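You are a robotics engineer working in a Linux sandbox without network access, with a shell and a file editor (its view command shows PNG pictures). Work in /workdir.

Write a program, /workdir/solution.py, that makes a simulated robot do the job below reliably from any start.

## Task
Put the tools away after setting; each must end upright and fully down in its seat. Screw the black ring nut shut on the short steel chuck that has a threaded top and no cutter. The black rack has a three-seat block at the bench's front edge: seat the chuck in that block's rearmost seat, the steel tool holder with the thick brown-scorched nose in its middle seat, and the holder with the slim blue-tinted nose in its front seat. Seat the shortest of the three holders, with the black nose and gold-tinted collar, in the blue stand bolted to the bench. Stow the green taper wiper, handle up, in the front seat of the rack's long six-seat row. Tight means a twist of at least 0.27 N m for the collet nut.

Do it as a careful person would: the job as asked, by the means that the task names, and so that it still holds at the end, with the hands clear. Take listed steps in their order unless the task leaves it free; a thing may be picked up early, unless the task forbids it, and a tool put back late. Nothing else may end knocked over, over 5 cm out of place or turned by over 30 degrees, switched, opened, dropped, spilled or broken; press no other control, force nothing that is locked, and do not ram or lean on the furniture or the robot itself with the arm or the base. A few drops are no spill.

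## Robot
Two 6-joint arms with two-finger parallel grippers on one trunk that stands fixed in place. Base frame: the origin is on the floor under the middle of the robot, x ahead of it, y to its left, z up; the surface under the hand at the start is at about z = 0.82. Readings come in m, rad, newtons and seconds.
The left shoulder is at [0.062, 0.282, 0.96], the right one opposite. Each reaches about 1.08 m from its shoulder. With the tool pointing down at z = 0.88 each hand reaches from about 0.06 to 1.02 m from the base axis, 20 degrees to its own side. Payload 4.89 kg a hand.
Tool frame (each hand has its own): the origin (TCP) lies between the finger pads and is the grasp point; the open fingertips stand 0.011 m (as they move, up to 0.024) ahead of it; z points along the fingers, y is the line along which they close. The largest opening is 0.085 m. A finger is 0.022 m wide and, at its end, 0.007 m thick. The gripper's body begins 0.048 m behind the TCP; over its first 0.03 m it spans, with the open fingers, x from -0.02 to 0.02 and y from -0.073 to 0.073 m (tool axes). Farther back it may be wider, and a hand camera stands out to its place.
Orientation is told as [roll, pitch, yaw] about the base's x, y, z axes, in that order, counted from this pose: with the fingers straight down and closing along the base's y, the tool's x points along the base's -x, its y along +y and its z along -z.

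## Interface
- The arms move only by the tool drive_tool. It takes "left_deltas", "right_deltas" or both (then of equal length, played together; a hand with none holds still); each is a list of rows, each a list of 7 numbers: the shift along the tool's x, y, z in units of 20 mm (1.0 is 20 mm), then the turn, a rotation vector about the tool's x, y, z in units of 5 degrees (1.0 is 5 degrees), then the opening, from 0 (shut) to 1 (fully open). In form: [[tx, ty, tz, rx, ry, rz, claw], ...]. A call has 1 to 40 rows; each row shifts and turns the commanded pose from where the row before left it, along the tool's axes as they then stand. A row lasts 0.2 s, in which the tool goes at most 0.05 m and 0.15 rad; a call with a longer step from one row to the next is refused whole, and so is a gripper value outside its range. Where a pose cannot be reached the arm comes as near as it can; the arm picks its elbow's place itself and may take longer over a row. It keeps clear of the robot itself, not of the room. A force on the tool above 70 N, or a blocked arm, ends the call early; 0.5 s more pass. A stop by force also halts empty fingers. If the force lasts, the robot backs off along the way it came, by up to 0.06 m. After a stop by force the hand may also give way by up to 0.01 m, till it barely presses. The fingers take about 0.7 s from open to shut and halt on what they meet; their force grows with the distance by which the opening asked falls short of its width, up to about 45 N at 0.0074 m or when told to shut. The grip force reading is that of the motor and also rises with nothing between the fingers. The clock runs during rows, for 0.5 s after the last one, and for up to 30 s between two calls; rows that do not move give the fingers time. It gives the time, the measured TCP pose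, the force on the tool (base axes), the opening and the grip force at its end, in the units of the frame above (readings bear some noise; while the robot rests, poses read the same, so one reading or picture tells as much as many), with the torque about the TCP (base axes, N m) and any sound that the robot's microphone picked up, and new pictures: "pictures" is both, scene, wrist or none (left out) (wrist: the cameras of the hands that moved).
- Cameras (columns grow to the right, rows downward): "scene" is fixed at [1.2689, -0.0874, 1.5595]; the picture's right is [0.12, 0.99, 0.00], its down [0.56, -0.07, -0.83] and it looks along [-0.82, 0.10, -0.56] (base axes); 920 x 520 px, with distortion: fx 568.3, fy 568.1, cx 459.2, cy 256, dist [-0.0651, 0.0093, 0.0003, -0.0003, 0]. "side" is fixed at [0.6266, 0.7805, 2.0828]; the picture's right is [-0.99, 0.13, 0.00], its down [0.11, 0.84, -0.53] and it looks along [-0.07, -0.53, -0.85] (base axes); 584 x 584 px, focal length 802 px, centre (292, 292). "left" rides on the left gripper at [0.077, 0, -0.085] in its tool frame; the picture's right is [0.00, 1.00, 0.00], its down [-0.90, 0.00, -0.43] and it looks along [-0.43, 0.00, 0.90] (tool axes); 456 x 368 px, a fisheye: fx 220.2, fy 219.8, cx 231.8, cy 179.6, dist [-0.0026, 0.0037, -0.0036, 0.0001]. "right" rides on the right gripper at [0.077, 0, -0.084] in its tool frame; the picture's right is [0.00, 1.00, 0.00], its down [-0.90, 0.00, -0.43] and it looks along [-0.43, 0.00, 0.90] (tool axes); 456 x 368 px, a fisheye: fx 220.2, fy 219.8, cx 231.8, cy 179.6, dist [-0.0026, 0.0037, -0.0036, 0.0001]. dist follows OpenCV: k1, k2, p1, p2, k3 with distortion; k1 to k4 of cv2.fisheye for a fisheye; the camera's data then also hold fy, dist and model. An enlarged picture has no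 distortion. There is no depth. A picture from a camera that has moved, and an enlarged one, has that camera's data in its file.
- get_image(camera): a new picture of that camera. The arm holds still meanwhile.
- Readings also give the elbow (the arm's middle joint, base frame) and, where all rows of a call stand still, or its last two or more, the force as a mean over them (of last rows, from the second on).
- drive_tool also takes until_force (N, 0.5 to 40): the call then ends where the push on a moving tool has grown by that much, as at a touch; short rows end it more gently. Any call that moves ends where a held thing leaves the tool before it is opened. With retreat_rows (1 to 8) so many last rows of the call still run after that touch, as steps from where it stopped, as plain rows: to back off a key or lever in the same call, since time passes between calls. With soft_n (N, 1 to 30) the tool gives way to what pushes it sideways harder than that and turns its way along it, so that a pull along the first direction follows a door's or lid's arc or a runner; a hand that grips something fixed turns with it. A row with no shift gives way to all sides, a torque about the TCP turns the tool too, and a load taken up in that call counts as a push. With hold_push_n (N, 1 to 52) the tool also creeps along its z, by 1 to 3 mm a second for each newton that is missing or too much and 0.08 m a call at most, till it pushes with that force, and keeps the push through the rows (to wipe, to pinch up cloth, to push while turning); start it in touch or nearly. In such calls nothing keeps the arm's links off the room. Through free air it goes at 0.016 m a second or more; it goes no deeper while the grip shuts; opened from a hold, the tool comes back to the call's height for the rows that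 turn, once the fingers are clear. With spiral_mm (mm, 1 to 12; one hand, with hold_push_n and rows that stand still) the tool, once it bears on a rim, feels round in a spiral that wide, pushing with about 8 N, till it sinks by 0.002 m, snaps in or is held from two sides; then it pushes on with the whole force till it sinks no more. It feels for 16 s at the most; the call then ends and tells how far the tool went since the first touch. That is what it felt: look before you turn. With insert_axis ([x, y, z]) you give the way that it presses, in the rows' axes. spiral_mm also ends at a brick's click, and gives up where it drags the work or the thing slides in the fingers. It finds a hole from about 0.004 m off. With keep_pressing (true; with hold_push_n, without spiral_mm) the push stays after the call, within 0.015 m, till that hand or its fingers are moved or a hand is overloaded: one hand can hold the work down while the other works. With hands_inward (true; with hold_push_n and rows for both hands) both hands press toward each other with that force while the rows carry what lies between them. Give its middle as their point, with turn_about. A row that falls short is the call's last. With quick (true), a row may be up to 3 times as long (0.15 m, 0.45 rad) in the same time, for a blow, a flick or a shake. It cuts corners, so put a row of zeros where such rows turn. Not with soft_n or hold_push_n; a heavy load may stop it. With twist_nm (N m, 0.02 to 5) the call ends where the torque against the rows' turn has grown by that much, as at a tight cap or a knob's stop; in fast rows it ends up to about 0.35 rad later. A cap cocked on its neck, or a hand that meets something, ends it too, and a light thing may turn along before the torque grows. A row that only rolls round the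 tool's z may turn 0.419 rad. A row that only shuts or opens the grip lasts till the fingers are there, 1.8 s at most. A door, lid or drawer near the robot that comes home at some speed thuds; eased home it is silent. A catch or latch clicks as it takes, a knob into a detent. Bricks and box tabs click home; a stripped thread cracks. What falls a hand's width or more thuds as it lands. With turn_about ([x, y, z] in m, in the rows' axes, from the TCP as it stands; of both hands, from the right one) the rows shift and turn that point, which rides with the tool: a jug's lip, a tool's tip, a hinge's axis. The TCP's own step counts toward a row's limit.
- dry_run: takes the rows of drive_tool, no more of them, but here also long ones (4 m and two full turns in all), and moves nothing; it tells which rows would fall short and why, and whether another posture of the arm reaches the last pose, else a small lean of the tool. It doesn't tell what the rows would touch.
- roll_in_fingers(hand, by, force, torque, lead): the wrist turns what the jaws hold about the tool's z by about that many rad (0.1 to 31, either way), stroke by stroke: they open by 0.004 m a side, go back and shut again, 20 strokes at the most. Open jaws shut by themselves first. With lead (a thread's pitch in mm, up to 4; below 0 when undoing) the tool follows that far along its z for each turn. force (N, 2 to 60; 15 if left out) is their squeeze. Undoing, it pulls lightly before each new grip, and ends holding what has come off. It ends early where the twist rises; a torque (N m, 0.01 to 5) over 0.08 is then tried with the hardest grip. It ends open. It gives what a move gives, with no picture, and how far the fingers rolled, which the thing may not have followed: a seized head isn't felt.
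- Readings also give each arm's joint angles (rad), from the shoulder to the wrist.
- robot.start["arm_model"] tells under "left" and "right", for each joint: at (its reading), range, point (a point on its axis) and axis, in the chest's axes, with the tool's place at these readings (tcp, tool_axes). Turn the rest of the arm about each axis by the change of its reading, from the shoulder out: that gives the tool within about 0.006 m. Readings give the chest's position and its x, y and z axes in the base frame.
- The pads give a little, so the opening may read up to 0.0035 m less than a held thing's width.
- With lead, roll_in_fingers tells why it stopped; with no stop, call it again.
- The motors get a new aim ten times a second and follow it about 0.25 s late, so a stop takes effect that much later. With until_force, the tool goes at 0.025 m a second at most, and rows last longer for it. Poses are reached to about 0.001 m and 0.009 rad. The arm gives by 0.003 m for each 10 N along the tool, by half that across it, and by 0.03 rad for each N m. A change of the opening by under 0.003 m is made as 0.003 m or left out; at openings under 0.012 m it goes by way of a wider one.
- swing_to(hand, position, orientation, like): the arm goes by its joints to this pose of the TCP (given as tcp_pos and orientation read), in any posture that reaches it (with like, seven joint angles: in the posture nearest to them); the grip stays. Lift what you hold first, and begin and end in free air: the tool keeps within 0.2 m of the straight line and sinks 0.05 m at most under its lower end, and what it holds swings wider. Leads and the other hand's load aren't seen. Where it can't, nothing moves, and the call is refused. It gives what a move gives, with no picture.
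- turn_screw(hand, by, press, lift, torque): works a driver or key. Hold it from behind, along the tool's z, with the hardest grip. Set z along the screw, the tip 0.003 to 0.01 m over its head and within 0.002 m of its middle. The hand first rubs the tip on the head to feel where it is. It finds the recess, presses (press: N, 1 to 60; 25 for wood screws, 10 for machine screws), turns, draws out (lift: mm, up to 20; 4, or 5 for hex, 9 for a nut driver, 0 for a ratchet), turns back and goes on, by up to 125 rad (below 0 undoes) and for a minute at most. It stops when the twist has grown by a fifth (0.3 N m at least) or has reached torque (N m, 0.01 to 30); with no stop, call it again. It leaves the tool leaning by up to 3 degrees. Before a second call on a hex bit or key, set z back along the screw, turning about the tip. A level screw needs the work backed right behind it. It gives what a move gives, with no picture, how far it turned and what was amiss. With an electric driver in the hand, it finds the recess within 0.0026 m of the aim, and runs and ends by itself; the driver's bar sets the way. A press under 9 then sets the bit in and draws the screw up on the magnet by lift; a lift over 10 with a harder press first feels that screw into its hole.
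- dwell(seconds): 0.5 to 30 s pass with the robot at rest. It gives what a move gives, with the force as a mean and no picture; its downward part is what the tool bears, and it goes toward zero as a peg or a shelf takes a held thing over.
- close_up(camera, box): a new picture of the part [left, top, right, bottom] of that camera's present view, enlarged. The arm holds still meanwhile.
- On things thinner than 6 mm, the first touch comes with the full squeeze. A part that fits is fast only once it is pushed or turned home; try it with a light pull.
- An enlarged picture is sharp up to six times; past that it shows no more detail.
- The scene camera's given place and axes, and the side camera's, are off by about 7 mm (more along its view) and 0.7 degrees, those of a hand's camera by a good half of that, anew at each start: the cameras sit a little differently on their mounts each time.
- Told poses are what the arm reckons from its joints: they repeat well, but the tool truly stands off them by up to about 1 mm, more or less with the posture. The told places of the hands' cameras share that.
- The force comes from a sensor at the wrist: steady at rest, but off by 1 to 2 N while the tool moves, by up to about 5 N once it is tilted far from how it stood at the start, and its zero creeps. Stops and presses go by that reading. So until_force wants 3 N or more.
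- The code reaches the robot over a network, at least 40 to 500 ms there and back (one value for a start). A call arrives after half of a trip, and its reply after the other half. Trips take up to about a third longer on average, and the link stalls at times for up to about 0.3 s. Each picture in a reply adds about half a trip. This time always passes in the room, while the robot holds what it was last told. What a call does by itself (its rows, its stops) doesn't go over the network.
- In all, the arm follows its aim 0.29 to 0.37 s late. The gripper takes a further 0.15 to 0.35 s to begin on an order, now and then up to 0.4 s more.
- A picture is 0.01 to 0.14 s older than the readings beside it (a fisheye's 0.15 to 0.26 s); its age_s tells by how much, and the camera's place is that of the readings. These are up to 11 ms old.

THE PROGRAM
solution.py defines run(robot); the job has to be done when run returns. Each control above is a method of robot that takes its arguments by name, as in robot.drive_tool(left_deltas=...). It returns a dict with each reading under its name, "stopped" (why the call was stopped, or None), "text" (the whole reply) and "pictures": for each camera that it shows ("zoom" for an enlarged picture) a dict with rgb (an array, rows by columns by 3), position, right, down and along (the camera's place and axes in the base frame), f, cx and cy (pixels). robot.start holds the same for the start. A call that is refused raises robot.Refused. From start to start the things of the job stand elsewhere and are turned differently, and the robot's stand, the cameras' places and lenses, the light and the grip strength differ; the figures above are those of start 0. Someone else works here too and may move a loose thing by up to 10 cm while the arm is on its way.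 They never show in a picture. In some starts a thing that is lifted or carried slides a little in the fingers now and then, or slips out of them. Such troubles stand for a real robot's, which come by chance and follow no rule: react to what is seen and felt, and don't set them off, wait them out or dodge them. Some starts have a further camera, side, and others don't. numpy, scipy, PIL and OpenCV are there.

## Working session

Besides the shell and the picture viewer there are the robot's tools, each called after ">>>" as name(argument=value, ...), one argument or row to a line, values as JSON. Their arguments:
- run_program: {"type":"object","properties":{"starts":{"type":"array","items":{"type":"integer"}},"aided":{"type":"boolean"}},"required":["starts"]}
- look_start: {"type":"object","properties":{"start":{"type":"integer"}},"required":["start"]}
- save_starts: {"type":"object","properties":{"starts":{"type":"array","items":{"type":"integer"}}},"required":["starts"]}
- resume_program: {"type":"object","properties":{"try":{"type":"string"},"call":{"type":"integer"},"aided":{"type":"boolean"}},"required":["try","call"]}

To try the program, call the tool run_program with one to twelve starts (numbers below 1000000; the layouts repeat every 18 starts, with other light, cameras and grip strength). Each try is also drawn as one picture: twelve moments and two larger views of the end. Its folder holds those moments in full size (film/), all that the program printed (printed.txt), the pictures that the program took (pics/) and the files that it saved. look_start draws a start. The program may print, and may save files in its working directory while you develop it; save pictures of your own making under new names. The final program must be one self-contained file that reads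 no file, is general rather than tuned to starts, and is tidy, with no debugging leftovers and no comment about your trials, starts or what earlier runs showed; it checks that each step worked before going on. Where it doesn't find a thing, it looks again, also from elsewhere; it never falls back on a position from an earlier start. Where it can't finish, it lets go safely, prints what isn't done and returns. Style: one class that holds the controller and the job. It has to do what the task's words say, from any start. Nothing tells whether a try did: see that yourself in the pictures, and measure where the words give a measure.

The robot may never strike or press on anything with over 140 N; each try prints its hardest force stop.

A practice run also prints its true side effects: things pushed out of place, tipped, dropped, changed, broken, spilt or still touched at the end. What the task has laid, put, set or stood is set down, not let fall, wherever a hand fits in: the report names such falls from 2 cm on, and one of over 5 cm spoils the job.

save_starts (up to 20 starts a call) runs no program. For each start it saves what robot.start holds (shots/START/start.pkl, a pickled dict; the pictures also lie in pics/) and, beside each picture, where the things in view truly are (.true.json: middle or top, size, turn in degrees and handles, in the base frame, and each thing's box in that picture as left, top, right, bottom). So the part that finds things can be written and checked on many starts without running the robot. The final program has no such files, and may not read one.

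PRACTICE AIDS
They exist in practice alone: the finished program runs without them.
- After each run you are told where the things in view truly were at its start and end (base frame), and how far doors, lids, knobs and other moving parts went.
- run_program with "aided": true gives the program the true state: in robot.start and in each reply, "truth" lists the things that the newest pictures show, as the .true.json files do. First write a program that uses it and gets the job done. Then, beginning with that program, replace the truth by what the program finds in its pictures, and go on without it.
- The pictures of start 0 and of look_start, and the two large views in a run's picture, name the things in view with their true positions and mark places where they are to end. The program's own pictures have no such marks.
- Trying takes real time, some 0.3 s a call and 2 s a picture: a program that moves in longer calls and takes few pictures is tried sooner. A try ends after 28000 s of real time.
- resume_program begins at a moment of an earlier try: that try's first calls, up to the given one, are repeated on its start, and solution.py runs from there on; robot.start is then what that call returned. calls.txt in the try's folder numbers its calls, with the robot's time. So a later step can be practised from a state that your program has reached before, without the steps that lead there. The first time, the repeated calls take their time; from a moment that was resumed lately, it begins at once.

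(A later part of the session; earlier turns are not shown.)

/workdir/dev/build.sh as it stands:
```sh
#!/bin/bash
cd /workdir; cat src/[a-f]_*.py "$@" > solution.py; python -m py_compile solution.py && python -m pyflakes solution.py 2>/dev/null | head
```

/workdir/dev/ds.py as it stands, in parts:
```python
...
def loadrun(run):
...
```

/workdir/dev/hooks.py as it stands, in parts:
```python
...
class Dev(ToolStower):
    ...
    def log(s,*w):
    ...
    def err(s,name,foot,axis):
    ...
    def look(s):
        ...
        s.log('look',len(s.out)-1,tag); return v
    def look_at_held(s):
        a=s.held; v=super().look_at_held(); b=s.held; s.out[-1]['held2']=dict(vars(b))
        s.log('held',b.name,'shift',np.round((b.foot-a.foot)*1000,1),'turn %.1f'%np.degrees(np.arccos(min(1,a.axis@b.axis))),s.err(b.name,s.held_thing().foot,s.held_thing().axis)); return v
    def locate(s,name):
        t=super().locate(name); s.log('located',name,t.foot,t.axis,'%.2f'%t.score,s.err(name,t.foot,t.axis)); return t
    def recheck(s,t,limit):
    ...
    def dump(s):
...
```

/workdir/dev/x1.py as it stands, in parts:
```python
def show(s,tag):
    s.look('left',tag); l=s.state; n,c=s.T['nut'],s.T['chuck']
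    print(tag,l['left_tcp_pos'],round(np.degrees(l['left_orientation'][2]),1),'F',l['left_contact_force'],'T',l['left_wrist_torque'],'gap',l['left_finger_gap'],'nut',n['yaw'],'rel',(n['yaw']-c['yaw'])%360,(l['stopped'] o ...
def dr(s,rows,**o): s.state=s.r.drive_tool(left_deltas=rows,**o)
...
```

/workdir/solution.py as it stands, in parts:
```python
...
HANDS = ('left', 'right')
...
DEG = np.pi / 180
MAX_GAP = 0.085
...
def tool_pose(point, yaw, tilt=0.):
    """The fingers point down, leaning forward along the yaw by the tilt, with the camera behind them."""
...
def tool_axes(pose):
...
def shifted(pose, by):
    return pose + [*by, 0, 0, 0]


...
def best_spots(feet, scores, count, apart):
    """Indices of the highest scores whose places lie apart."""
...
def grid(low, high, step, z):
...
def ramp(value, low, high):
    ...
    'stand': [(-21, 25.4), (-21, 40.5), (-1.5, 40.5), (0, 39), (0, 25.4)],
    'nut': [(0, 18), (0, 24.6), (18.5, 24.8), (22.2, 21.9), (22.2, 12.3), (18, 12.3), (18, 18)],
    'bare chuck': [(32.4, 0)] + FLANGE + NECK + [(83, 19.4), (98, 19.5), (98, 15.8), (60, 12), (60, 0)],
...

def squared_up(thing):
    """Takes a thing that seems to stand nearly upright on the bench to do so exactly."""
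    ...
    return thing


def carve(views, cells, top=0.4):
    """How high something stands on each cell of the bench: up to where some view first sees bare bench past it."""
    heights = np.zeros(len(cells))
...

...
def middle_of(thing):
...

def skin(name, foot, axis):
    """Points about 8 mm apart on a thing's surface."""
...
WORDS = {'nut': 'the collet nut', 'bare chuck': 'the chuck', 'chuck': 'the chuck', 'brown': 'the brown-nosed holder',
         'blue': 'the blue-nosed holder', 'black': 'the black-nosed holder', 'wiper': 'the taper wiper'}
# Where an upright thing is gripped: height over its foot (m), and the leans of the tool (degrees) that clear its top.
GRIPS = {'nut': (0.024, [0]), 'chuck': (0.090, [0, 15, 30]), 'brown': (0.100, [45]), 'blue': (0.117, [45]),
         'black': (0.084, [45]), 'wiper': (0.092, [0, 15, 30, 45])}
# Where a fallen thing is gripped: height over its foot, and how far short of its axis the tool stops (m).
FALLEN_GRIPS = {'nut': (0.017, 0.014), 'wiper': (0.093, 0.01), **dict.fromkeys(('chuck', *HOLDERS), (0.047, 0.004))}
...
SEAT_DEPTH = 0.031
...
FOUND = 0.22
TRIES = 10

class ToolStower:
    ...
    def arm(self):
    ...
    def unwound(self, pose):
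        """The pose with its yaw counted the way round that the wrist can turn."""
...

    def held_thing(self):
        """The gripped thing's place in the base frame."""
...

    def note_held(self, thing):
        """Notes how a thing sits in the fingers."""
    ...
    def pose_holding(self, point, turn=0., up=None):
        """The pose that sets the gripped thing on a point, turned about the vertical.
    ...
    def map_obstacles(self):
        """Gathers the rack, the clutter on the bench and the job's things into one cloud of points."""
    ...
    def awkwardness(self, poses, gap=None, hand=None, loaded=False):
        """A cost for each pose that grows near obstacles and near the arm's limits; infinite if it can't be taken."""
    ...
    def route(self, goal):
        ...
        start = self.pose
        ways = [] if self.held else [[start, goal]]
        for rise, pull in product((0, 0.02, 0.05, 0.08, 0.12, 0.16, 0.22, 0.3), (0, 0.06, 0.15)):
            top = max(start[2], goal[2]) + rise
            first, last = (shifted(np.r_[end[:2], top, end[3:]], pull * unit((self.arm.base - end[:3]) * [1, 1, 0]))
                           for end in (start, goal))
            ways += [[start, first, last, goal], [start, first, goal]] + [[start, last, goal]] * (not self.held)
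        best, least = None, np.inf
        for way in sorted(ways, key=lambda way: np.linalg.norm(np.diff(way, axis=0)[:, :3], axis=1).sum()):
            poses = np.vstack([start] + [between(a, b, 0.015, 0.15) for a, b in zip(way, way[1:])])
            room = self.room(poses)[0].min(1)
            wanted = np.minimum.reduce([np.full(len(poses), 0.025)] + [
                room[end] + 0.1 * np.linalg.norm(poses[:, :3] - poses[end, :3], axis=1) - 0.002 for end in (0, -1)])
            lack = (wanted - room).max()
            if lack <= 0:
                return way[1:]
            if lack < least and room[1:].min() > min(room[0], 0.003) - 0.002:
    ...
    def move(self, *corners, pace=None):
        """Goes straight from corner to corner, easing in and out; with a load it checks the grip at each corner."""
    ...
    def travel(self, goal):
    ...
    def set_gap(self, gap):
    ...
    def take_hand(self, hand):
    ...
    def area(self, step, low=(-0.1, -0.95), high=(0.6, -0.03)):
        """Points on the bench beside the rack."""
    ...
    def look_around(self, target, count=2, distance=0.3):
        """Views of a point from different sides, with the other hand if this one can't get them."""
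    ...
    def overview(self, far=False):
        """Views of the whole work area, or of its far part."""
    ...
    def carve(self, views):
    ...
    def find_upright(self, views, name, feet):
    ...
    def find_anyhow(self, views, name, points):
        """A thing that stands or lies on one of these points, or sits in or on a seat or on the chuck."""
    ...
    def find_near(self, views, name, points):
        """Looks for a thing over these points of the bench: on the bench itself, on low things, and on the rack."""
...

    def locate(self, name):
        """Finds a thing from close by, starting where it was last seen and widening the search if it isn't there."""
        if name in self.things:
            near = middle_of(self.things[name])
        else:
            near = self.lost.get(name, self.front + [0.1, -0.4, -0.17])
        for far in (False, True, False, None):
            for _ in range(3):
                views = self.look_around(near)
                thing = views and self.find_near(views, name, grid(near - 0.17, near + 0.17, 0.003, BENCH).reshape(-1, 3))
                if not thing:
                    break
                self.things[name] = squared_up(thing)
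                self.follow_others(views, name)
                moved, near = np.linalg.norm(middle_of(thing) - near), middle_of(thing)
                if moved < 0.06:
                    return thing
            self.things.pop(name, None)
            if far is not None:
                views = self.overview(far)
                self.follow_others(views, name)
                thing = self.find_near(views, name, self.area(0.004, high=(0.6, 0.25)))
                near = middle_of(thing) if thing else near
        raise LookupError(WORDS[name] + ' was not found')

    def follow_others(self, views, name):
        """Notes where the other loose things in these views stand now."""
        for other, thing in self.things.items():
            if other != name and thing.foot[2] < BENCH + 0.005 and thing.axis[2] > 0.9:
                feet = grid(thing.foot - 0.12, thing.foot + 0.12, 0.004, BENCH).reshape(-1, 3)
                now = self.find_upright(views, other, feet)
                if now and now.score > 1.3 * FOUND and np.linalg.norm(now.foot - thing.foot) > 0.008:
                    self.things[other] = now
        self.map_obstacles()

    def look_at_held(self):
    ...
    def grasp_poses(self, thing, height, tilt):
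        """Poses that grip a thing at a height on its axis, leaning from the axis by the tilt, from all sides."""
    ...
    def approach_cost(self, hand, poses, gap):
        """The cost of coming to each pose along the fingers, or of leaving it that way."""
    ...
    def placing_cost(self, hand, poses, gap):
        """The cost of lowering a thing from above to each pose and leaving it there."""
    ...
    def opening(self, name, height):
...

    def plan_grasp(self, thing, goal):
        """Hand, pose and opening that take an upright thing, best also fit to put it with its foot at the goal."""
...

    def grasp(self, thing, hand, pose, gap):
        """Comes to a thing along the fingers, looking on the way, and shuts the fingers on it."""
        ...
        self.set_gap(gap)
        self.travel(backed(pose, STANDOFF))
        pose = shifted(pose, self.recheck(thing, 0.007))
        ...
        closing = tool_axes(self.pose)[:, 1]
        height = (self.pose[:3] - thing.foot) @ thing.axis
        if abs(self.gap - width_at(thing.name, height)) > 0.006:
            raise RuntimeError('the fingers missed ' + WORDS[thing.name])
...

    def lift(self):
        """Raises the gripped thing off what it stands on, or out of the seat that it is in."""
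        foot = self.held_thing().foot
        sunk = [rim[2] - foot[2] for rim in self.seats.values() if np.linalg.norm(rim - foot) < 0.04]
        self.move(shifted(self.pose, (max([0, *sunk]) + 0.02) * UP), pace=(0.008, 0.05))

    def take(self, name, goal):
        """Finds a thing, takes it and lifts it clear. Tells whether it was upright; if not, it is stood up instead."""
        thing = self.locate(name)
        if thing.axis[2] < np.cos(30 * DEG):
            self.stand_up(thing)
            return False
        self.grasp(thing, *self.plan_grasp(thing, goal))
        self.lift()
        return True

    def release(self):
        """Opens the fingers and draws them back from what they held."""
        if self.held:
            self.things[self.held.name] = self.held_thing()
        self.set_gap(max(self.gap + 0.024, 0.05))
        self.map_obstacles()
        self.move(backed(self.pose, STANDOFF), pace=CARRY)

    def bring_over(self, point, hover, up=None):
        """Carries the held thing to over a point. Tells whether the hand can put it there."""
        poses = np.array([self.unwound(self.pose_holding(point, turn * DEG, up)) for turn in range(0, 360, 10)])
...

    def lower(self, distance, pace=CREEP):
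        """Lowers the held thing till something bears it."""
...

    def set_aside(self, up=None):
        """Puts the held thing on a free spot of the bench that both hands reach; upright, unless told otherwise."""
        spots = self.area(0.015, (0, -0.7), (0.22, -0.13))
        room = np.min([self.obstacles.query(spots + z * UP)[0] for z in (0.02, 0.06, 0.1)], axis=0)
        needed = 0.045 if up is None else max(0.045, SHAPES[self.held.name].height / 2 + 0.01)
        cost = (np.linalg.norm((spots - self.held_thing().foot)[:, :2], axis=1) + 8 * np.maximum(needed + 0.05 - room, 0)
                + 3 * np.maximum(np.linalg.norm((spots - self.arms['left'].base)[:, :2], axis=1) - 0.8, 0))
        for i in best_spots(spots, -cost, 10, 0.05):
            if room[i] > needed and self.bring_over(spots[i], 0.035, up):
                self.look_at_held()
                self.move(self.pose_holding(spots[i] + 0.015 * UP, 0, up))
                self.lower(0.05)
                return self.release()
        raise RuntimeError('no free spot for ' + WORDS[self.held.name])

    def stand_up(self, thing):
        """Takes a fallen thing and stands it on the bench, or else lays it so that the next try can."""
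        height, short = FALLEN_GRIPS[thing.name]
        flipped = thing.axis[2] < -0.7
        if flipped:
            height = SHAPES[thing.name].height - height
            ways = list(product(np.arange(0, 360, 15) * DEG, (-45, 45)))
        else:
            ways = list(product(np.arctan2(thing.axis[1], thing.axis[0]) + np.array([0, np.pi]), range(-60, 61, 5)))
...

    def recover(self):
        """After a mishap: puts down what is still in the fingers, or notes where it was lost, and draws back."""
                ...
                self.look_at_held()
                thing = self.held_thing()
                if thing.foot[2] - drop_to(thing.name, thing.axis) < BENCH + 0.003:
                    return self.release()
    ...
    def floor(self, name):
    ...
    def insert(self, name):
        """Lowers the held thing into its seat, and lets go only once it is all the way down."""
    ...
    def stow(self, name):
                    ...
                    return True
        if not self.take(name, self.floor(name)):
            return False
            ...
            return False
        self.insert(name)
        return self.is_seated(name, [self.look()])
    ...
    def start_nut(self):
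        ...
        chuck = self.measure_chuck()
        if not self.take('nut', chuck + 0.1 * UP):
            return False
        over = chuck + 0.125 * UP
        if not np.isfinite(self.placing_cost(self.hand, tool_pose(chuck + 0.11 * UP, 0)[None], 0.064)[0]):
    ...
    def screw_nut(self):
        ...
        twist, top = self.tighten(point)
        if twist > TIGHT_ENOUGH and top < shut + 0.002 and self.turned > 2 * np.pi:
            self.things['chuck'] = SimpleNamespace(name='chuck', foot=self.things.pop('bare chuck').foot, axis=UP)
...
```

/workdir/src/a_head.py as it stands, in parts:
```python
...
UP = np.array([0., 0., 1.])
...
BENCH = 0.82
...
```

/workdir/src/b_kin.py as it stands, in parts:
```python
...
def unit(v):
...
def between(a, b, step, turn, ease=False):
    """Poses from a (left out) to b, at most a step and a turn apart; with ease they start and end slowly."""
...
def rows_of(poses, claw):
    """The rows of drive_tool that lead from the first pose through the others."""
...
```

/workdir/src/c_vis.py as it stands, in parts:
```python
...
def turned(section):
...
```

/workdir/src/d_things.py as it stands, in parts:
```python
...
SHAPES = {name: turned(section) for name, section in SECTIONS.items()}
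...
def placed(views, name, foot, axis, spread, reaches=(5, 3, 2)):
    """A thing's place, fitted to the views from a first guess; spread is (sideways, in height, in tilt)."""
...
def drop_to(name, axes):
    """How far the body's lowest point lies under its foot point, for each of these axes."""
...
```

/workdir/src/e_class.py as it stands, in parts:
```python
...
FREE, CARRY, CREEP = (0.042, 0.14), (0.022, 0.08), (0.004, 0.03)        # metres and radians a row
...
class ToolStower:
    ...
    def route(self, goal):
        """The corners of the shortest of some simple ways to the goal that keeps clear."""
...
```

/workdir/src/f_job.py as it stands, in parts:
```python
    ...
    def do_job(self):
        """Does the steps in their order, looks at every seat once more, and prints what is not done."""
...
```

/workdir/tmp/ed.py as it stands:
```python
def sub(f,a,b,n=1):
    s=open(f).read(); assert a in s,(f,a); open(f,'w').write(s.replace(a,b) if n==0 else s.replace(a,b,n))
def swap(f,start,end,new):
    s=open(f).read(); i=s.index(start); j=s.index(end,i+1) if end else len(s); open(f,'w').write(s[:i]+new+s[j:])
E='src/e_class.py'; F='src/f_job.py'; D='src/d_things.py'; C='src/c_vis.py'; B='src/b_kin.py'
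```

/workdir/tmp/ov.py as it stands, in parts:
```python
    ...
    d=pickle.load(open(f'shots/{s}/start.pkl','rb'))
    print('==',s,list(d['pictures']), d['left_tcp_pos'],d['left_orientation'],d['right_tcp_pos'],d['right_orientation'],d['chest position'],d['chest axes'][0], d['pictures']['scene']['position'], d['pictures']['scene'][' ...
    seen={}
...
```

View /workdir/tmp/o.png

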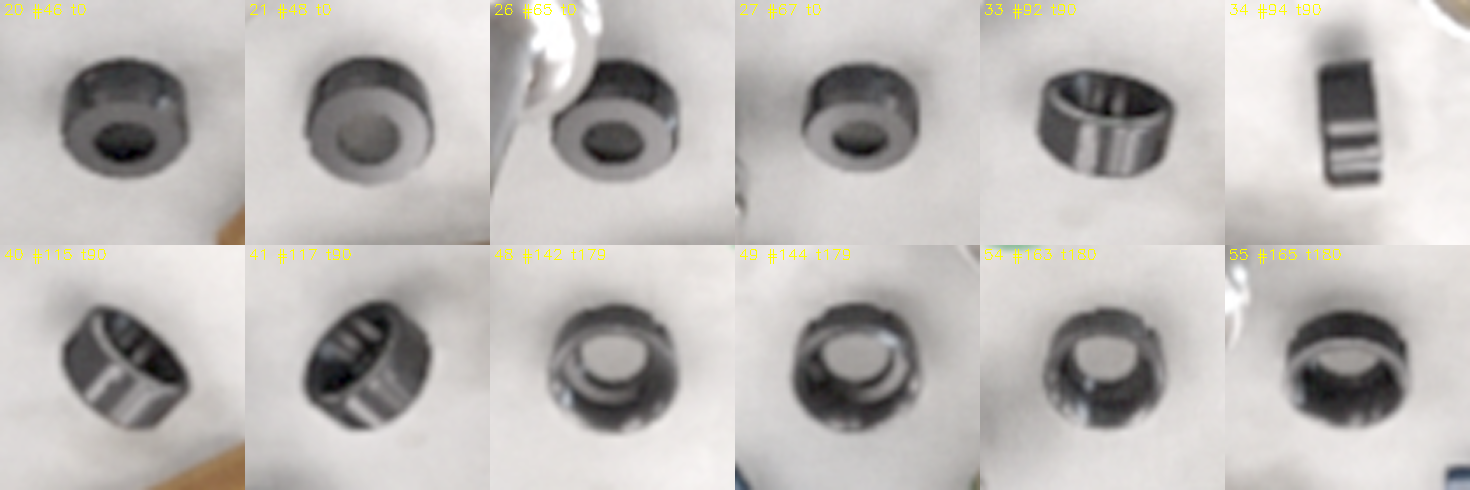

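```bash
cd /workdir && cat > tmp/b2.py <<'E'
exec(open('dev/ds.py').read())
def rest(name,mid,axis):
    foot=mid-axis*SHAPES[name].height/2; foot[2]=BENCH+drop_to(name,axis); return foot,axis
cases=[]
for run in ['014_start2','014_start4','014_start8','013_start1','013_start6','014_start5','014_start7','014_start9','014_start10','014_start11']:
    W,V,get=loadrun(run)
    idx=[i for i,v in enumerate(V) if v['tag']=='look_around<locate' and 'chuck' not in v['things'] and v['n']<(280 if run=='014_start2' else 80)]
    for a,b in zip(idx[::2],idx[1::2]):
        t=V[b]['T']['nut']; cases.append((run,a,t,[get(a),get(b)],V[b+1]['things'].get('nut')))
for sec in ([(0, 18), (0, 24.6), (18.5, 24.8), (22.2, 21.9), (22.2, 12.3), (18, 12.3), (18, 18)],
            [(0, 20.5), (0, 24.6), (18.5, 24.8), (22.2, 21.9), (22.2, 12.3), (18, 12.3), (18, 20.5)],
            [(0, 20.5), (0, 24.6), (18.5, 24.8), (22.2, 21.9), (22.2, 12.3), (15, 13), (15, 20.5)]):
    SHAPES['nut']=turned(sec); print(sec)
    for run,a,t,views,th in cases:
        tilt=t['tilt']; 
        ax=UP if tilt<20 else -UP if tilt>160 else unit(th['axis']*[1,1,0])
        r=[placed(views,'nut',*rest('nut',np.array(t['centre']),s*ax),(0.003,1e-4,1e-4 if abs(ax[2])>.5 else 0.05)) for s in (1,-1)]
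        print('  ',run[4:],a,tilt,'%.2f %.2f'%(r[0].edges,r[1].edges),end=';')
    print()
E
python tmp/b2.py
```

```text
[(0, 18), (0, 24.6), (18.5, 24.8), (22.2, 21.9), (22.2, 12.3), (18, 12.3), (18, 18)]
   start2 20 0 0.56 0.32;   start2 26 0 0.55 0.29;   start2 33 90 0.46 0.58;   start2 40 90 0.43 0.58;   start2 48 179 0.50 0.39;   start2 54 180 0.43 0.37;   start2 61 90 0.52 0.50;   start2 68 90 0.49 0.39;   start2 75 90 0.52 0.44;   start2 82 90 0.53 0.47;   start4 20 0 0.60 0.26;   start4 26 0 0.51 0.30;   start8 20 0 0.59 0.31;   start8 26 0 0.51 0.38;   start8 28 0 0.55 0.35;   start1 20 0 0.59 0.28;   start1 27 0 0.58 0.32;   start6 20 0 0.61 0.32;   start5 20 0 0.58 0.30;   start7 20 0 0.58 0.30;   start9 20 0 0.58 0.28;   start10 20 0 0.62 0.33;   start11 20 0 0.66 0.28;
[(0, 20.5), (0, 24.6), (18.5, 24.8), (22.2, 21.9), (22.2, 12.3), (18, 12.3), (18, 20.5)]
   start2 20 0 0.56 0.42;   start2 26 0 0.56 0.40;   start2 33 90 0.47 0.56;   start2 40 90 0.43 0.56;   start2 48 179 0.56 0.37;   start2 54 180 0.51 0.37;   start2 61 90 0.52 0.48;   start2 68 90 0.49 0.43;   start2 75 90 0.52 0.45;   start2 82 90 0.52 0.48;   start4 20 0 0.61 0.34;   start4 26 0 0.51 0.39;   start8 20 0 0.61 0.40;   start8 26 0 0.51 0.42;   start8 28 0 0.55 0.45;   start1 20 0 0.59 0.38;   start1 27 0 0.60 0.42;   start6 20 0 0.63 0.42;   start5 20 0 0.59 0.39;   start7 20 0 0.58 0.42;   start9 20 0 0.60 0.35;   start10 20 0 0.63 0.43;   start11 20 0 0.67 0.34;
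[(0, 20.5), (0, 24.6), (18.5, 24.8), (22.2, 21.9), (22.2, 12.3), (15, 13), (15, 20.5)]
   start2 20 0 0.55 0.42;   start2 26 0 0.55 0.39;   start2 33 90 0.47 0.55;   start2 40 90 0.44 0.55;   start2 48 179 0.55 0.37;   start2 54 180 0.50 0.38;   start2 61 90 0.53 0.48;   start2 68 90 0.50 0.43;   start2 75 90 0.51 0.45;   start2 82 90 0.53 0.48;   start4 20 0 0.61 0.35;   start4 26 0 0.52 0.37;   start8 20 0 0.61 0.40;   start8 26 0 0.52 0.42;   start8 28 0 0.55 0.45;   start1 20 0 0.57 0.38;   start1 27 0 0.59 0.41;   start6 20 0 0.63 0.42;   start5 20 0 0.59 0.39;   start7 20 0 0.58 0.41;   start9 20 0 0.60 0.34;   start10 20 0 0.63 0.42;   start11 20 0 0.67 0.35;
```

```bash
cd /workdir && cat > tmp/e1.py <<'EOF'
exec(open('tmp/ed.py').read())
sub(D,"'nut': [(0, 18), (0, 24.6), (18.5, 24.8), (22.2, 21.9), (22.2, 12.3), (18, 12.3), (18, 18)],","'nut': [(0, 20.3), (0, 24.6), (18.5, 24.8), (22.2, 21.9), (22.2, 12.3), (18, 12.3), (18, 20.3)],")
swap(D,"def squared_up(thing):","def carve(",'''def at_rest(views, thing):
    """Fits a thing anew, as resting exactly on the bench if it seems to; the nut is tried both ways round."""
    name, steep = thing.name, abs(thing.axis[2]) > np.cos(8 * DEG)
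    fits = []
    for sign in (1, -1) if name == 'nut' else (1,):
        axis, spread = sign * thing.axis, (0.003, 0.003, 0.03)
        middle = middle_of(thing)
        if abs(height_over_bench(thing)) < 0.006:
            axis, spread = (np.sign(axis[2]) * UP, (0.003, 1e-5, 1e-5)) if steep else (axis, (0.003, 1e-5, 0.03))
            middle[2] = BENCH + drop_to(name, axis) + axis[2] * SHAPES[name].height / 2
        fits.append(placed(views, name, middle - axis * SHAPES[name].height / 2, axis, spread))
    return max(fits, key=lambda thing: thing.edges)


''')
sub(D,'''def skin(name''','''def height_over_bench(thing):
    return thing.foot[2] - drop_to(thing.name, thing.axis) - BENCH


def skin(name''')
sub(E,"'chuck': (0.090, [0, 15, 30])","'chuck': (0.084, [0, 15, 30])")
sub(E,"'wiper': (0.092, [0, 15, 30, 45])","'wiper': (0.090, [0, 15, 30, 45])")
sub(E,"TRIES = 10","TRIES = 14")
swap(E,"    def held_thing(self):","    def note_held",'''    def held_thing(self, pose=None):
        """The gripped thing's place in the base frame, with the hand at this pose or where it is."""
        pose = self.pose if pose is None else pose
        axes = tool_axes(pose)
        return SimpleNamespace(name=self.held.name, foot=pose[:3] + axes @ self.held.foot, axis=axes @ self.held.axis)

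''')
swap(E,"        ways = [] if self.held else [[start, goal]]","            poses = np.vstack([start] +",'''        ways = [] if self.held else [[start, goal]]
        for rise, pull in product((0, 0.02, 0.05, 0.08, 0.12, 0.16, 0.22, 0.3), (0, 0.06, 0.15)):
            top = max(start[2], goal[2]) + rise
            first, last = (shifted(np.r_[end[:2], top, end[3:]], pull * unit((self.arm.base - end[:3]) * [1, 1, 0]))
                           for end in (start, goal))
            ways += [[start, first, last, goal], [start, first, goal]] + [[start, last, goal]] * (not self.held)

        def length(way):
            """A load is best lifted straight up."""
            steps = np.diff(way, axis=0)[:, :3]
            return np.linalg.norm(steps, axis=1).sum() + 3 * bool(self.held) * np.linalg.norm(steps[0, :2])

        best, least = None, np.inf
        for way in sorted(ways, key=length):
''')
swap(E,"    def locate(self, name):","    def look_at_held",'''    def locate(self, name):
        """Finds a thing from close by, starting where it was last seen and widening the search if it isn't there."""
        fell = name not in self.things
        near = self.lost.get(name, self.front + [0.1, -0.4, -0.17]) if fell else middle_of(self.things[name])
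        for far in (False, True, False, None):
            for _ in range(3):
                views = self.look_around(near)
                points = grid(near - 0.17, near + 0.17, 0.003, BENCH).reshape(-1, 3)
                thing = views and self.find_near(views, name, points)
                if not thing:
                    break
                thing = self.things[name] = at_rest(views, thing)
                self.follow_others(views, name, fell)
                moved, near = np.linalg.norm(middle_of(thing) - near), middle_of(thing)
                if moved < 0.06:
                    return thing
            self.things.pop(name, None)
            if far is not None:
                views = self.overview(far)
                self.follow_others(views, name, fell)
                thing = self.find_near(views, name, self.area(0.004, high=(0.6, 0.25)))
                near = middle_of(thing) if thing else near
        raise LookupError(WORDS[name] + ' was not found')

    def follow_others(self, views, name, fell):
        """Notes where the other loose things in these views are now; one that fell may have knocked them over."""
        for other, thing in self.things.items():
            if other != name and thing.foot[2] < BENCH + 0.005 and thing.axis[2] > 0.9:
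                feet = grid(thing.foot - 0.12, thing.foot + 0.12, 0.004, BENCH).reshape(-1, 3)
                now = self.find_upright(views, other, feet) or fell and self.find_anyhow(views, other, feet)
                if now and now.score > 1.3 * FOUND and np.linalg.norm(now.foot - thing.foot) > 0.008:
                    self.things[other] = now
        self.map_obstacles()

''')
swap(F,"    def plan_grasp(self","    def grasp(self",'''    def goal_of(self, name):
        """Where a thing's foot is to go."""
        return self.floor('black') + 0.1 * UP if name == 'nut' else self.floor(name)

    def plan_grasp(self, thing):
        """Cost, hand and pose of the best grip on an upright thing; it should also be fit to put it at its goal."""
        height, tilts = GRIPS[thing.name]
        gap = self.opening(thing.name, height)
        there = SimpleNamespace(foot=self.goal_of(thing.name), axis=UP)
        rise = max(there.foot[2] - thing.foot[2], 0) + 0.07
        options = []
        for hand, tilt in product(HANDS, tilts):
            poses = self.grasp_poses(thing, height, tilt)
            cost = (self.approach_cost(hand, poses, gap) + 0.02 * tilt + 0.5 * (hand != self.hand)
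                    + np.minimum(self.awkwardness(shifted(poses, rise * UP), gap, hand) / 2, 2))
            then = self.placing_cost(hand, self.grasp_poses(there, height, tilt), gap).min()
            options.append((cost.min() + min(then, 50), hand, poses[cost.argmin()]))
        return min(options, key=lambda option: option[0])

    def plan_righting(self, thing, at_once=False):
        """Cost, hand and pose of the best grip on a fallen thing, and which way of the tool is up as it is put down.

        That is None where the grip lets the hand stand the thing up at once; else it has to be laid anew first.
        """
        height, short = FALLEN_GRIPS[thing.name]
        flipped = thing.axis[2] < -0.7
        if flipped:
            height = SHAPES[thing.name].height - height
            ways = product(np.arange(0, 360, 15) * DEG, (-45, 45))
        else:
            ways = product(np.arctan2(thing.axis[1], thing.axis[0]) + np.array([0, np.pi]), range(-60, 61, 5))
        poses = np.array([tool_pose(thing.foot + height * thing.axis, yaw, tilt * DEG) for yaw, tilt in ways])
        along = tool_axes(poses)[:, :, 2]
        poses[:, :3] -= short * along
        lean = np.arccos(np.clip(-along @ thing.axis, -1, 1)) / DEG
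        direct = np.abs(lean - 48) < 9
        extra = np.where(direct, 0.05 * np.abs(lean - 45), 20 + np.abs(poses[:, 4]))
        if at_once and direct.any():
            poses, extra, direct = poses[direct], extra[direct], direct[direct]
        gap = self.opening(thing.name, height)
        costs = np.array([self.approach_cost(hand, poses, gap) + extra + 0.5 * (hand != self.hand) for hand in HANDS])
        hand, best = np.unravel_index(costs.argmin(), costs.shape)
        laid = poses[best] * [1, 1, 1, 1, -1 if flipped else 1, 1]
        return costs.min(), HANDS[hand], poses[best], None if direct[best] else UP @ tool_axes(laid)

    def recheck(self, thing, limit):
        """Looks whether a thing is still where it was; gives how far a new fit puts it from there."""
        firm = abs(height_over_bench(thing)) < 0.001
        now = placed([self.look()], thing.name, thing.foot, thing.axis,
                     (0.003, 1e-4, 1e-4) if firm else (0.0015, 0.001, 0.01), (8, 4, 2))
        shift = (middle_of(now) - middle_of(thing)) * [1, 1, 0]
        if now.edges < FOUND or np.linalg.norm(shift) > limit:
            raise RuntimeError(WORDS[thing.name] + ' has moved')
        thing.foot = thing.foot + shift
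        return shift

''')
swap(F,"    def grasp(self","        self.travel(backed",'''    def grasp(self, thing, cost, hand, pose):
        """Comes to a thing along the fingers, looking on the way, and shuts the fingers on it."""
        if not np.isfinite(cost):
            raise RuntimeError('no room to grip ' + WORDS[thing.name])
        height = (pose[:3] - thing.foot) @ thing.axis
        self.take_hand(hand)
        self.set_gap(self.opening(thing.name, height))
''')
sub(F,'''        height = (self.pose[:3] - thing.foot) @ thing.axis
        if abs(self.gap''','''        if abs(self.gap''')
swap(F,"    def lift(self):","    def release(",'''    def lift(self):
        """Raises the gripped thing off what it stands on or sits in; puts it back if it has slid in the fingers."""
        foot, grip = self.held_thing().foot, self.held
        rise = 0.02 + max([0] + [rim[2] - foot[2] for rim in self.seats.values() if np.linalg.norm(rim - foot) < 0.04])
        self.move(shifted(self.pose, rise * UP), pace=(0.008, 0.05))
        if grip.name != 'nut' and self.held_thing().axis[2] > 0.9:
            self.look_at_held()
            if np.linalg.norm(self.held.foot - grip.foot) > 0.013:
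                self.lower(rise + 0.01)
                self.release()
                raise RuntimeError(WORDS[grip.name] + ' slid in the fingers')

    def take(self, name):
        """Finds a thing, takes it and lifts it clear. One that has fallen is first stood up on the bench."""
        for _ in range(5):
            thing = self.locate(name)
            if thing.axis[2] > np.cos(30 * DEG):
                self.grasp(thing, *self.plan_grasp(thing))
                return self.lift()
            *grip, up = self.plan_righting(thing)
            self.grasp(thing, *grip)
            self.lift()
            self.set_aside(up)
        raise RuntimeError(WORDS[name] + ' could not be stood up')

''')
swap(F,"    def bring_over(","    def lower(",'''    def ways_to_put(self, point, up=None):
        """The poses that put the held thing on a point, turned every way, and their costs."""
        poses = np.array([self.unwound(self.pose_holding(point, turn * DEG, up)) for turn in range(0, 360, 10)])
        cost = self.placing_cost(self.hand, poses, min(self.gap + 0.024, MAX_GAP))
        return poses, cost + 0.3 * np.abs(poses[:, 5] - self.pose[5])

''')
swap(F,"    def set_aside(","    def recover(",'''    def set_aside(self, up=None):
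        """Puts the held thing on a free spot where it can well be taken again; upright, unless told otherwise."""
        spots = self.area(0.015, (0.02, -0.75), (0.26, -0.12))
        room = np.min([self.obstacles.query(spots + z * UP)[0] for z in (0.02, 0.06, 0.1)], axis=0)
        costs = 4 * np.linalg.norm((spots - self.held_thing().foot)[:, :2], axis=1) + 4 * ramp(room, 0.11, 0.03)
        least, best = np.inf, None
        for i in best_spots(spots[:], -costs, 24, 0.05):
            if costs[i] + 2 > least:
                break
            poses, then = self.ways_to_put(spots[i] + 0.006 * UP, up)
            for j in np.argsort(then)[:min(np.isfinite(then).sum(), 1 if up is None else 36)]:
                thing = self.held_thing(poses[j])
                if self.obstacles.query(skin(thing.name, thing.foot, thing.axis))[0].min() > 0.015:
                    later = self.plan_grasp(thing) if up is None else self.plan_righting(thing, at_once=True)
                    if costs[i] + then[j] + min(later[0], 60) < least:
                        least, best = costs[i] + then[j] + min(later[0], 60), poses[j]
        if best is None:
            raise RuntimeError('no free spot for ' + WORDS[self.held.name])
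        self.travel(shifted(best, 0.03 * UP))
        self.lower(0.07)
        self.release()

''')
sub(F,"best_spots(spots[:],","best_spots(spots,")
sub(F,"if thing.foot[2] - drop_to(thing.name, thing.axis) < BENCH + 0.003:","if height_over_bench(self.held_thing()) < 0.003:")
sub(F,"""                thing = self.held_thing()
                if height_over""","""                if height_over""")
swap(F,"        if not self.take(name, self.floor(name)):","        self.insert(name)",'''        self.take(name)
        poses, cost = self.ways_to_put(self.floor(name))
        if not np.isfinite(cost).any():
            self.set_aside()
            return False
        self.travel(shifted(poses[cost.argmin()], (SEAT_DEPTH + 0.035) * UP))
''')
sub(F,'''        if not self.take('nut', chuck + 0.1 * UP):
            return False
''','''        self.take('nut')
''')
sub(F,"top < shut + 0.002","top < shut + 0.0025")
sub(B,"    return pose + [*by, 0, 0, 0]","    return pose + np.r_[by, 0, 0, 0]")
sub('dev/hooks.py',"'%.2f'%t.score,s.err(name,t.foot,t.axis)); return t","'%.2f'%t.edges,s.err(name,t.foot,t.axis)); return t")
EOF
python tmp/e1.py && dev/build.sh dev/hooks.py && grep -n "squared_up\|bring_over\|stand_up" solution.py
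```

```text
(no output)
```

```bash
cd /workdir && cat > dev/drops.py <<'EOF'


class Drop(Dev):
    def __init__(s,robot):
        super().__init__(robot)
        s.rng=np.random.default_rng(int(abs(robot.start['left_tcp_pos'][0]*1e4)+abs(robot.start['right_tcp_pos'][1]*1e5)))
        s.todrop=set(DROPS)
    def travel(s,goal):
        if s.held and s.held.name in s.todrop:
            s.todrop.remove(s.held.name)
            way=[s.pose]+list(s.route(s.unwound(goal))); d=s.rng.uniform(0.06,0.2)
            if s.held.name=='nut': d+=0.02
            for a,b in zip(way,way[1:]):
                L=np.linalg.norm((b-a)[:3])
                if L>d:
                    poses=np.vstack([a,between(a,a+(b-a)*min(1,(d+0.03)/L),*CARRY)])
                    rows=rows_of(poses,0.)
                    for r in rows[-3:]: r[6]=min(1.,(s.gap+0.012)/MAX_GAP)
                    s.state=s.robot.drive_tool(**{s.hand+'_deltas':rows}); break
                s.move(b); d-=L
            else:
                s.state=s.robot.drive_tool(**{s.hand+'_deltas':[[0,0,0,0,0,0,min(1.,(s.gap+0.012)/MAX_GAP)]]})
            s.state=s.robot.drive_tool(**{s.hand+'_deltas':[[0,0,0,0,0,0,0.]]})
            raise RuntimeError('DROP '+s.held.name)
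        super().travel(goal)
    def locate(s,name):
        try: t=super().locate(name)
        except LookupError:
            s.short.append('LOST %s %s'%(name,s.T.get(name,{}).get('centre'))); raise
        if t.axis[2]<0.9: s.short.append('%s@%.0f'%(name,np.degrees(np.arccos(t.axis[2]))))
        return t
def run(robot):
    d=Drop(robot)
    try: d.do_job()
    except Exception: print(traceback.format_exc()[-700:]); d.log(traceback.format_exc())
    finally: d.dump(); print('; '.join(d.short).replace('MISHAP','M')[-1100:])
DROPS=['nut','chuck','brown','blue','black','wiper']
EOF
dev/build.sh dev/hooks.py dev/drops.py
```

```text
(no output)
```

>>> run_program(
  starts=[0,3,5,7],
  aided=true,
)

```text
start 0: the program ran to its end; ended at 843 s after 403 calls; force stops 0; side effects: holder was dropped, not set down; taper wiper was dropped, not set down; chuck/cap was dropped, not set down; holder was dropped, not set down; picture: runs/015_start0/film.png
truly, at the start (base frame, m): collet chuck middle [0.72, 0.12, 0.882], turned -90.0 degrees; taper wiper middle [0.467, 0.138, 0.873], turned 21.0 degrees; rack seat 7 top [0.47, 0.455, 1.008], turned -90.0 degrees; rack seat 3 top [0.654, 0.317, 1.008], turned -90.0 degrees; tool holder middle [0.523, -0.378, 0.907], turned 161.0 degrees; rack seat 2 top [0.549, 0.311, 1.008], turned -90.0 degrees; tool holder middle [0.513, -0.161, 0.912], turned 80.0 degrees; rack seat 1 top [0.462, 0.303, 1.008], turned -90.0 degrees; tool holder middle [0.546, 0.008, 0.897], turned 134.0 degrees; assembly stand top [0.72, 0.12, 0.832], turned -90.0 degrees
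truly, at the end (base frame, m): collet chuck middle [0.653, 0.317, 1.057], turned 38.0 degrees; taper wiper middle [0.47, 0.455, 1.064], turned 62.0 degrees; rack seat 7 top [0.47, 0.455, 1.008], turned -90.0 degrees; rack seat 3 top [0.654, 0.317, 1.008], turned -90.0 degrees; tool holder middle [0.55, 0.311, 1.095], turned -61.0 degrees; rack seat 2 top [0.549, 0.311, 1.008], turned -90.0 degrees; tool holder middle [0.463, 0.303, 1.1], turned 161.0 degrees; rack seat 1 top [0.462, 0.303, 1.008], turned -90.0 degrees; tool holder middle [0.719, 0.119, 0.91], turned 119.0 degrees; assembly stand top [0.72, 0.12, 0.832], turned -90.0 degrees
truly, parts that move: measure button slides from 0 (shut) to 4 (open) mm: -0 at the start, -0 to -0 on the way, -0 at the end; runout button slides from 0 (shut) to 4 (open) mm: -0 at the start, -0 to -0 on the way, -0 at the end; cool button slides from 0 (shut) to 4 (open) mm: -0 at the start, -0 to -0 on the way, -0 at the end
#60 M DROP nut; #105 twist 0.38 top 0.938 at 709.952; #106 twist 0.47 top 0.938 at 709.952; #123 M DROP chuck; chuck@91; #185 M DROP brown; brown@101; #244 M DROP blue; blue@90; #304 M DROP black; #343 M DROP wiper; wiper@90

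start 3: the program ran to its end; ended at 858 s after 433 calls; force stops 0; side effects: tube tipped; tube was pushed out of place; holder was dropped, not set down; holder was dropped, not set down; picture: runs/015_start3/film.png
truly, at the start (base frame, m): collet chuck middle [0.72, 0.12, 0.882], turned -90.0 degrees; taper wiper middle [0.576, 0.123, 0.873], turned 111.0 degrees; rack seat 7 top [0.47, 0.455, 1.008], turned -90.0 degrees; rack seat 3 top [0.654, 0.317, 1.008], turned -90.0 degrees; tool holder middle [0.509, -0.265, 0.907], turned 47.0 degrees; rack seat 2 top [0.549, 0.311, 1.008], turned -90.0 degrees; tool holder middle [0.526, -0.122, 0.912], turned -99.0 degrees; rack seat 1 top [0.462, 0.303, 1.008], turned -90.0 degrees; tool holder middle [0.535, 0.003, 0.897], turned -52.0 degrees; assembly stand top [0.72, 0.12, 0.832], turned -90.0 degrees
truly, at the end (base frame, m): collet chuck middle [0.653, 0.317, 1.057], turned -95.0 degrees; taper wiper middle [0.512, 0.228, 0.846], turned -16.0 degrees; rack seat 7 top [0.47, 0.455, 1.008], turned -90.0 degrees; rack seat 3 top [0.654, 0.317, 1.008], turned -90.0 degrees; tool holder middle [0.549, 0.311, 1.095], turned 92.0 degrees; rack seat 2 top [0.549, 0.311, 1.008], turned -90.0 degrees; tool holder middle [0.462, 0.304, 1.1], turned 34.0 degrees; rack seat 1 top [0.462, 0.303, 1.008], turned -90.0 degrees; tool holder middle [0.72, 0.119, 0.91], turned -55.0 degrees; assembly stand top [0.72, 0.12, 0.832], turned -90.0 degrees
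Not done: seating the taper wiper (no room to grip the taper wiper).
#58 M DROP nut; #104 twist 0.48 top 0.938 at 704.566; #121 M DROP chuck; #160 M DROP brown; brown@102; #219 M DROP blue; blue@90; #291 M DROP black; #339 M DROP wiper; wiper@102; #349 M no room to grip the taper wiper; wiper@102; #355 M no room to grip the taper wiper; wiper@102; #361 M no room to grip the taper wiper; wiper@102; #367 M no room to grip the taper wiper; wiper@102; #373 M no room to grip the taper wiper; wiper@102; #379 M no room to grip the taper wiper; wiper@102; #385 M no room to grip the taper wiper; wiper@102; #391 M no room to grip the taper wiper; wiper@102; #397 M no room to grip the taper wiper; wiper@102; #403 M no room to grip the taper wiper; wiper@102; #409 M no room to grip the taper wiper; wiper@101; #415 M no room to grip the taper wiper; wiper@102; #421 M no room to grip the taper wiper; #433 UNDONE seating the taper wiper no room to grip the taper wiper

start 5: the program ran to its end; ended at 809 s after 386 calls; force stops 1, the hardest at 70 N; side effects: tube tipped; tube was pushed out of place; chuck/cap was dropped, not set down; taper wiper was dropped, not set down; holder was dropped, not set down; holder was dropped, not set down; picture: runs/015_start5/film.png
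truly, at the start (base frame, m): collet chuck middle [0.77, 0.07, 0.882], turned -90.0 degrees; taper wiper middle [0.539, 0.07, 0.873], turned -6.0 degrees; rack seat 7 top [0.52, 0.405, 1.008], turned -90.0 degrees; rack seat 3 top [0.704, 0.267, 1.008], turned -90.0 degrees; tool holder middle [0.557, -0.393, 0.907], turned 169.0 degrees; rack seat 2 top [0.599, 0.261, 1.008], turned -90.0 degrees; tool holder middle [0.585, -0.175, 0.912], turned 12.0 degrees; rack seat 1 top [0.512, 0.253, 1.008], turned -90.0 degrees; tool holder middle [0.599, -0.079, 0.897], turned 177.0 degrees; assembly stand top [0.77, 0.07, 0.832], turned -90.0 degrees
truly, at the end (base frame, m): collet chuck middle [0.703, 0.267, 1.057], turned -86.0 degrees; taper wiper middle [0.52, 0.405, 1.064], turned 15.0 degrees; rack seat 7 top [0.52, 0.405, 1.008], turned -90.0 degrees; rack seat 3 top [0.704, 0.267, 1.008], turned -90.0 degrees; tool holder middle [0.599, 0.261, 1.095], turned -100.0 degrees; rack seat 2 top [0.599, 0.261, 1.008], turned -90.0 degrees; tool holder middle [0.512, 0.254, 1.1], turned 24.0 degrees; rack seat 1 top [0.512, 0.253, 1.008], turned -90.0 degrees; tool holder middle [0.658, -0.226, 0.852], turned -164.0 degrees; assembly stand top [0.77, 0.07, 0.832], turned -90.0 degrees
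truly, parts that move: measure button slides from 0 (shut) to 4 (open) mm: -0 at the start, -0 to -0 on the way, -0 at the end; runout button slides from 0 (shut) to 4 (open) mm: -0 at the start, -0 to -0 on the way, -0 at the end
Not done: seating the black-nosed holder (the black-nosed holder was not found).
#59 M DROP nut; #103 twist -0.02 top 0.938 at 708.634; #104 twist 0.36 top 0.938 at 708.634; #105 twist 0.48 top 0.938 at 708.634; #122 M DROP chuck; #161 M DROP brown; brown@101; #220 M DROP blue; blue@90; #280 M DROP black; LOST black [0.658, -0.226, 0.852]; #329 M the black-nosed holder was not found; #346 M DROP wiper; #386 UNDONE seating the black-nosed holder the black-nosed holder was not found

start 7: the program ran to its end; ended at 935 s after 469 calls; force stops 0; side effects: taper wiper on the floor; holder was dropped, not set down; taper wiper was dropped, not set down; chuck/cap was dropped, not set down; picture: runs/015_start7/film.png
truly, at the start (base frame, m): collet chuck middle [0.77, 0.07, 0.882], turned -90.0 degrees; taper wiper middle [0.455, 0.042, 0.873], turned -87.0 degrees; rack seat 7 top [0.52, 0.405, 1.008], turned -90.0 degrees; rack seat 3 top [0.704, 0.267, 1.008], turned -90.0 degrees; tool holder middle [0.581, -0.404, 0.907], turned -171.0 degrees; rack seat 2 top [0.599, 0.261, 1.008], turned -90.0 degrees; tool holder middle [0.575, -0.2, 0.912], turned -90.0 degrees; rack seat 1 top [0.512, 0.253, 1.008], turned -90.0 degrees; tool holder middle [0.619, -0.048, 0.897], turned -114.0 degrees; assembly stand top [0.77, 0.07, 0.832], turned -90.0 degrees; tube cap middle [0.75, -0.27, 0.906], turned -90.0 degrees; collet nut middle [0.67, -0.15, 0.831], turned -90.0 degrees; end mill tube middle [0.75,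 -0.27, 0.866], turned -90.0 degrees; 12 mm end mill middle [0.77, -0.149, 0.869], turned -50.0 degrees; 12 mm end mill middle [0.77, -0.111, 0.869], turned -70.0 degrees; 12 mm end mill middle [0.77, -0.073, 0.869], turned -90.0 degrees
truly, at the end (base frame, m): collet chuck middle [0.704, 0.267, 1.057], turned -106.0 degrees; taper wiper middle [0.474, 0.345, 0.053], turned 169.0 degrees; rack seat 7 top [0.52, 0.405, 1.008], turned -90.0 degrees; rack seat 3 top [0.704, 0.267, 1.008], turned -90.0 degrees; tool holder middle [0.599, 0.261, 1.095], turned -86.0 degrees; rack seat 2 top [0.599, 0.261, 1.008], turned -90.0 degrees; tool holder middle [0.726, -0.093, 0.852], turned -8.0 degrees; rack seat 1 top [0.512, 0.253, 1.008], turned -90.0 degrees; tool holder middle [0.77, 0.069, 0.91], turned -136.0 degrees; assembly stand top [0.77, 0.07, 0.832], turned -90.0 degrees
Not done: seating the blue-nosed holder (no room to grip the blue-nosed holder).
Not done: seating the taper wiper (the taper wiper was not found).
#59 M DROP nut; #104 twist 0.48 top 0.939 at 708.119; #121 M DROP chuck; chuck@91; #223 M DROP brown; #267 M DROP blue; blue@90; #277 M no room to grip the blue-nosed holder; blue@90; #283 M no room to grip the blue-nosed holder; blue@90; #289 M no room to grip the blue-nosed holder; blue@90; #295 M no room to grip the blue-nosed holder; blue@90; #301 M no room to grip the blue-nosed holder; blue@90; #307 M no room to grip the blue-nosed holder; blue@90; #313 M no room to grip the blue-nosed holder; blue@90; #319 M no room to grip the blue-nosed holder; blue@90; #325 M no room to grip the blue-nosed holder; blue@90; #331 M no room to grip the blue-nosed holder; blue@90; #337 M no room to grip the blue-nosed holder; blue@90; #343 M no room to grip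 the blue-nosed holder; blue@90; #349 M no room to grip the blue-nosed holder; #367 M DROP black; #410 M DROP wiper; LOST wiper [0.474, 0.345, 0.053]; #460 M the taper wiper was not found; #469 UNDONE seating the blue-nosed holder no room to grip the blue-nosed holder; #469 UNDONE seating the taper wiper the taper wiper was not found
```

```bash
cd /workdir && grep -n "force on the tool\(.*\)70\|stopped" runs/015_start5/log.txt | grep -v until_force | grep -v twist_nm | cut -c1-250; grep -E "located|MISHAP|recheck F" runs/015_start5/log.txt | cut -c1-150; cat > tmp/b3.py <<'E'
exec(open('dev/ds.py').read())
ims=[]
for run,name,n0 in (('015_start5','black',281),('015_start7','blue',268),('015_start3','wiper',340)):
    W,V,get=loadrun(run)
    idx=[i for i,v in enumerate(V) if v['tag']=='look_around<locate' and v['n']>n0]
    for i in idx[:2]:
        w=get(i); im=(255*(w.rgb[...,::-1]/255)**0.7).astype('u1').copy(); cv2.putText(im,f"{run} {i}",(3,14),0,0.5,(0,255,255)); ims.append(im)
cv2.imwrite('tmp/o.png',np.vstack([np.hstack(ims[k::2]) for k in (0,1)]))
E
python tmp/b3.py
```

```text
119:   #103 t226 l 29 {'hold_push_n': 48} [0.7691, 0.0705, 0.9616] [0.  0.1 3.5] F [0.3, -0.1, 1.3] T [0.08, -0.07, -0.03] gap 0.0358 0.4 stopped in row 8 (left hand): the force on the tool passed its limit at 70 N (the readings
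#48 located nut [ 0.669 -0.15   0.82 ] [0. 0. 1.] 0.58 err [-0.8  0.1  0.1] tilt 0.0 true 0
#59 MISHAP DROP nut
#69 located nut [ 0.693 -0.098  0.82 ] [0. 0. 1.] 0.55 err [-0.5  0.4  0.1] tilt 0.0 true 0
#111 located chuck [0.769 0.07  0.833] [-0.002  0.     1.   ] 0.55 err [0.1 0.4 0.3] tilt 0.1 true 0
#122 MISHAP DROP chuck
#128 located chuck [0.77  0.07  0.834] [0.001 0.006 1.   ] 0.53 err [-0.2 -0.1  0.7] tilt 0.3 true 0
#150 located brown [ 0.557 -0.393  0.82 ] [0. 0. 1.] 0.38 err [ 0.3 -0.1 -0. ] tilt 0.0 true 0
#161 MISHAP DROP brown
#171 located brown [ 0.598 -0.459  0.863] [ 0.5   -0.843 -0.199] 0.39 err [0.3 0.3 0.4] tilt 101.5 true 101
#188 located brown [ 0.596 -0.466  0.82 ] [0. 0. 1.] 0.41 err [ 0.7  0.1 -0. ] tilt 0.0 true 0
#209 located blue [ 0.586 -0.175  0.82 ] [-0. -0.  1.] 0.47 err [0.5 0.2 0.5] tilt 0.0 true 0
#220 MISHAP DROP blue
#230 located blue [ 0.64  -0.215  0.852] [ 0.789 -0.614 -0.003] 0.49 err [ 1.   0.5 -0.7] tilt 90.2 true 90
#247 located blue [ 0.642 -0.226  0.82 ] [ 0. -0.  1.] 0.41 err [1.  0.2 0.5] tilt 0.0 true 0
#268 located black [ 0.6   -0.079  0.82 ] [0. 0. 1.] 0.41 err [ 0.5  0.1 -0. ] tilt 0.0 true 0
#280 MISHAP DROP black
#329 MISHAP the black-nosed holder was not found
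    t=super().locate(name); s.log('located',name,t.foot,t.axis,'%.2f'%t.edges,s.err(name,t.foot,t.axis)); return t
#334 located wiper [0.539 0.07  0.82 ] [-0. -0.  1.] 0.60 err [-0.1  0.1  0.5] tilt 0.0 true 0
#346 MISHAP DROP wiper
#356 located wiper [0.493 0.107 0.82 ] [-0. -0.  1.] 0.59 err [ 0.1 -0.6  0.5] tilt 0.0 true 0
```

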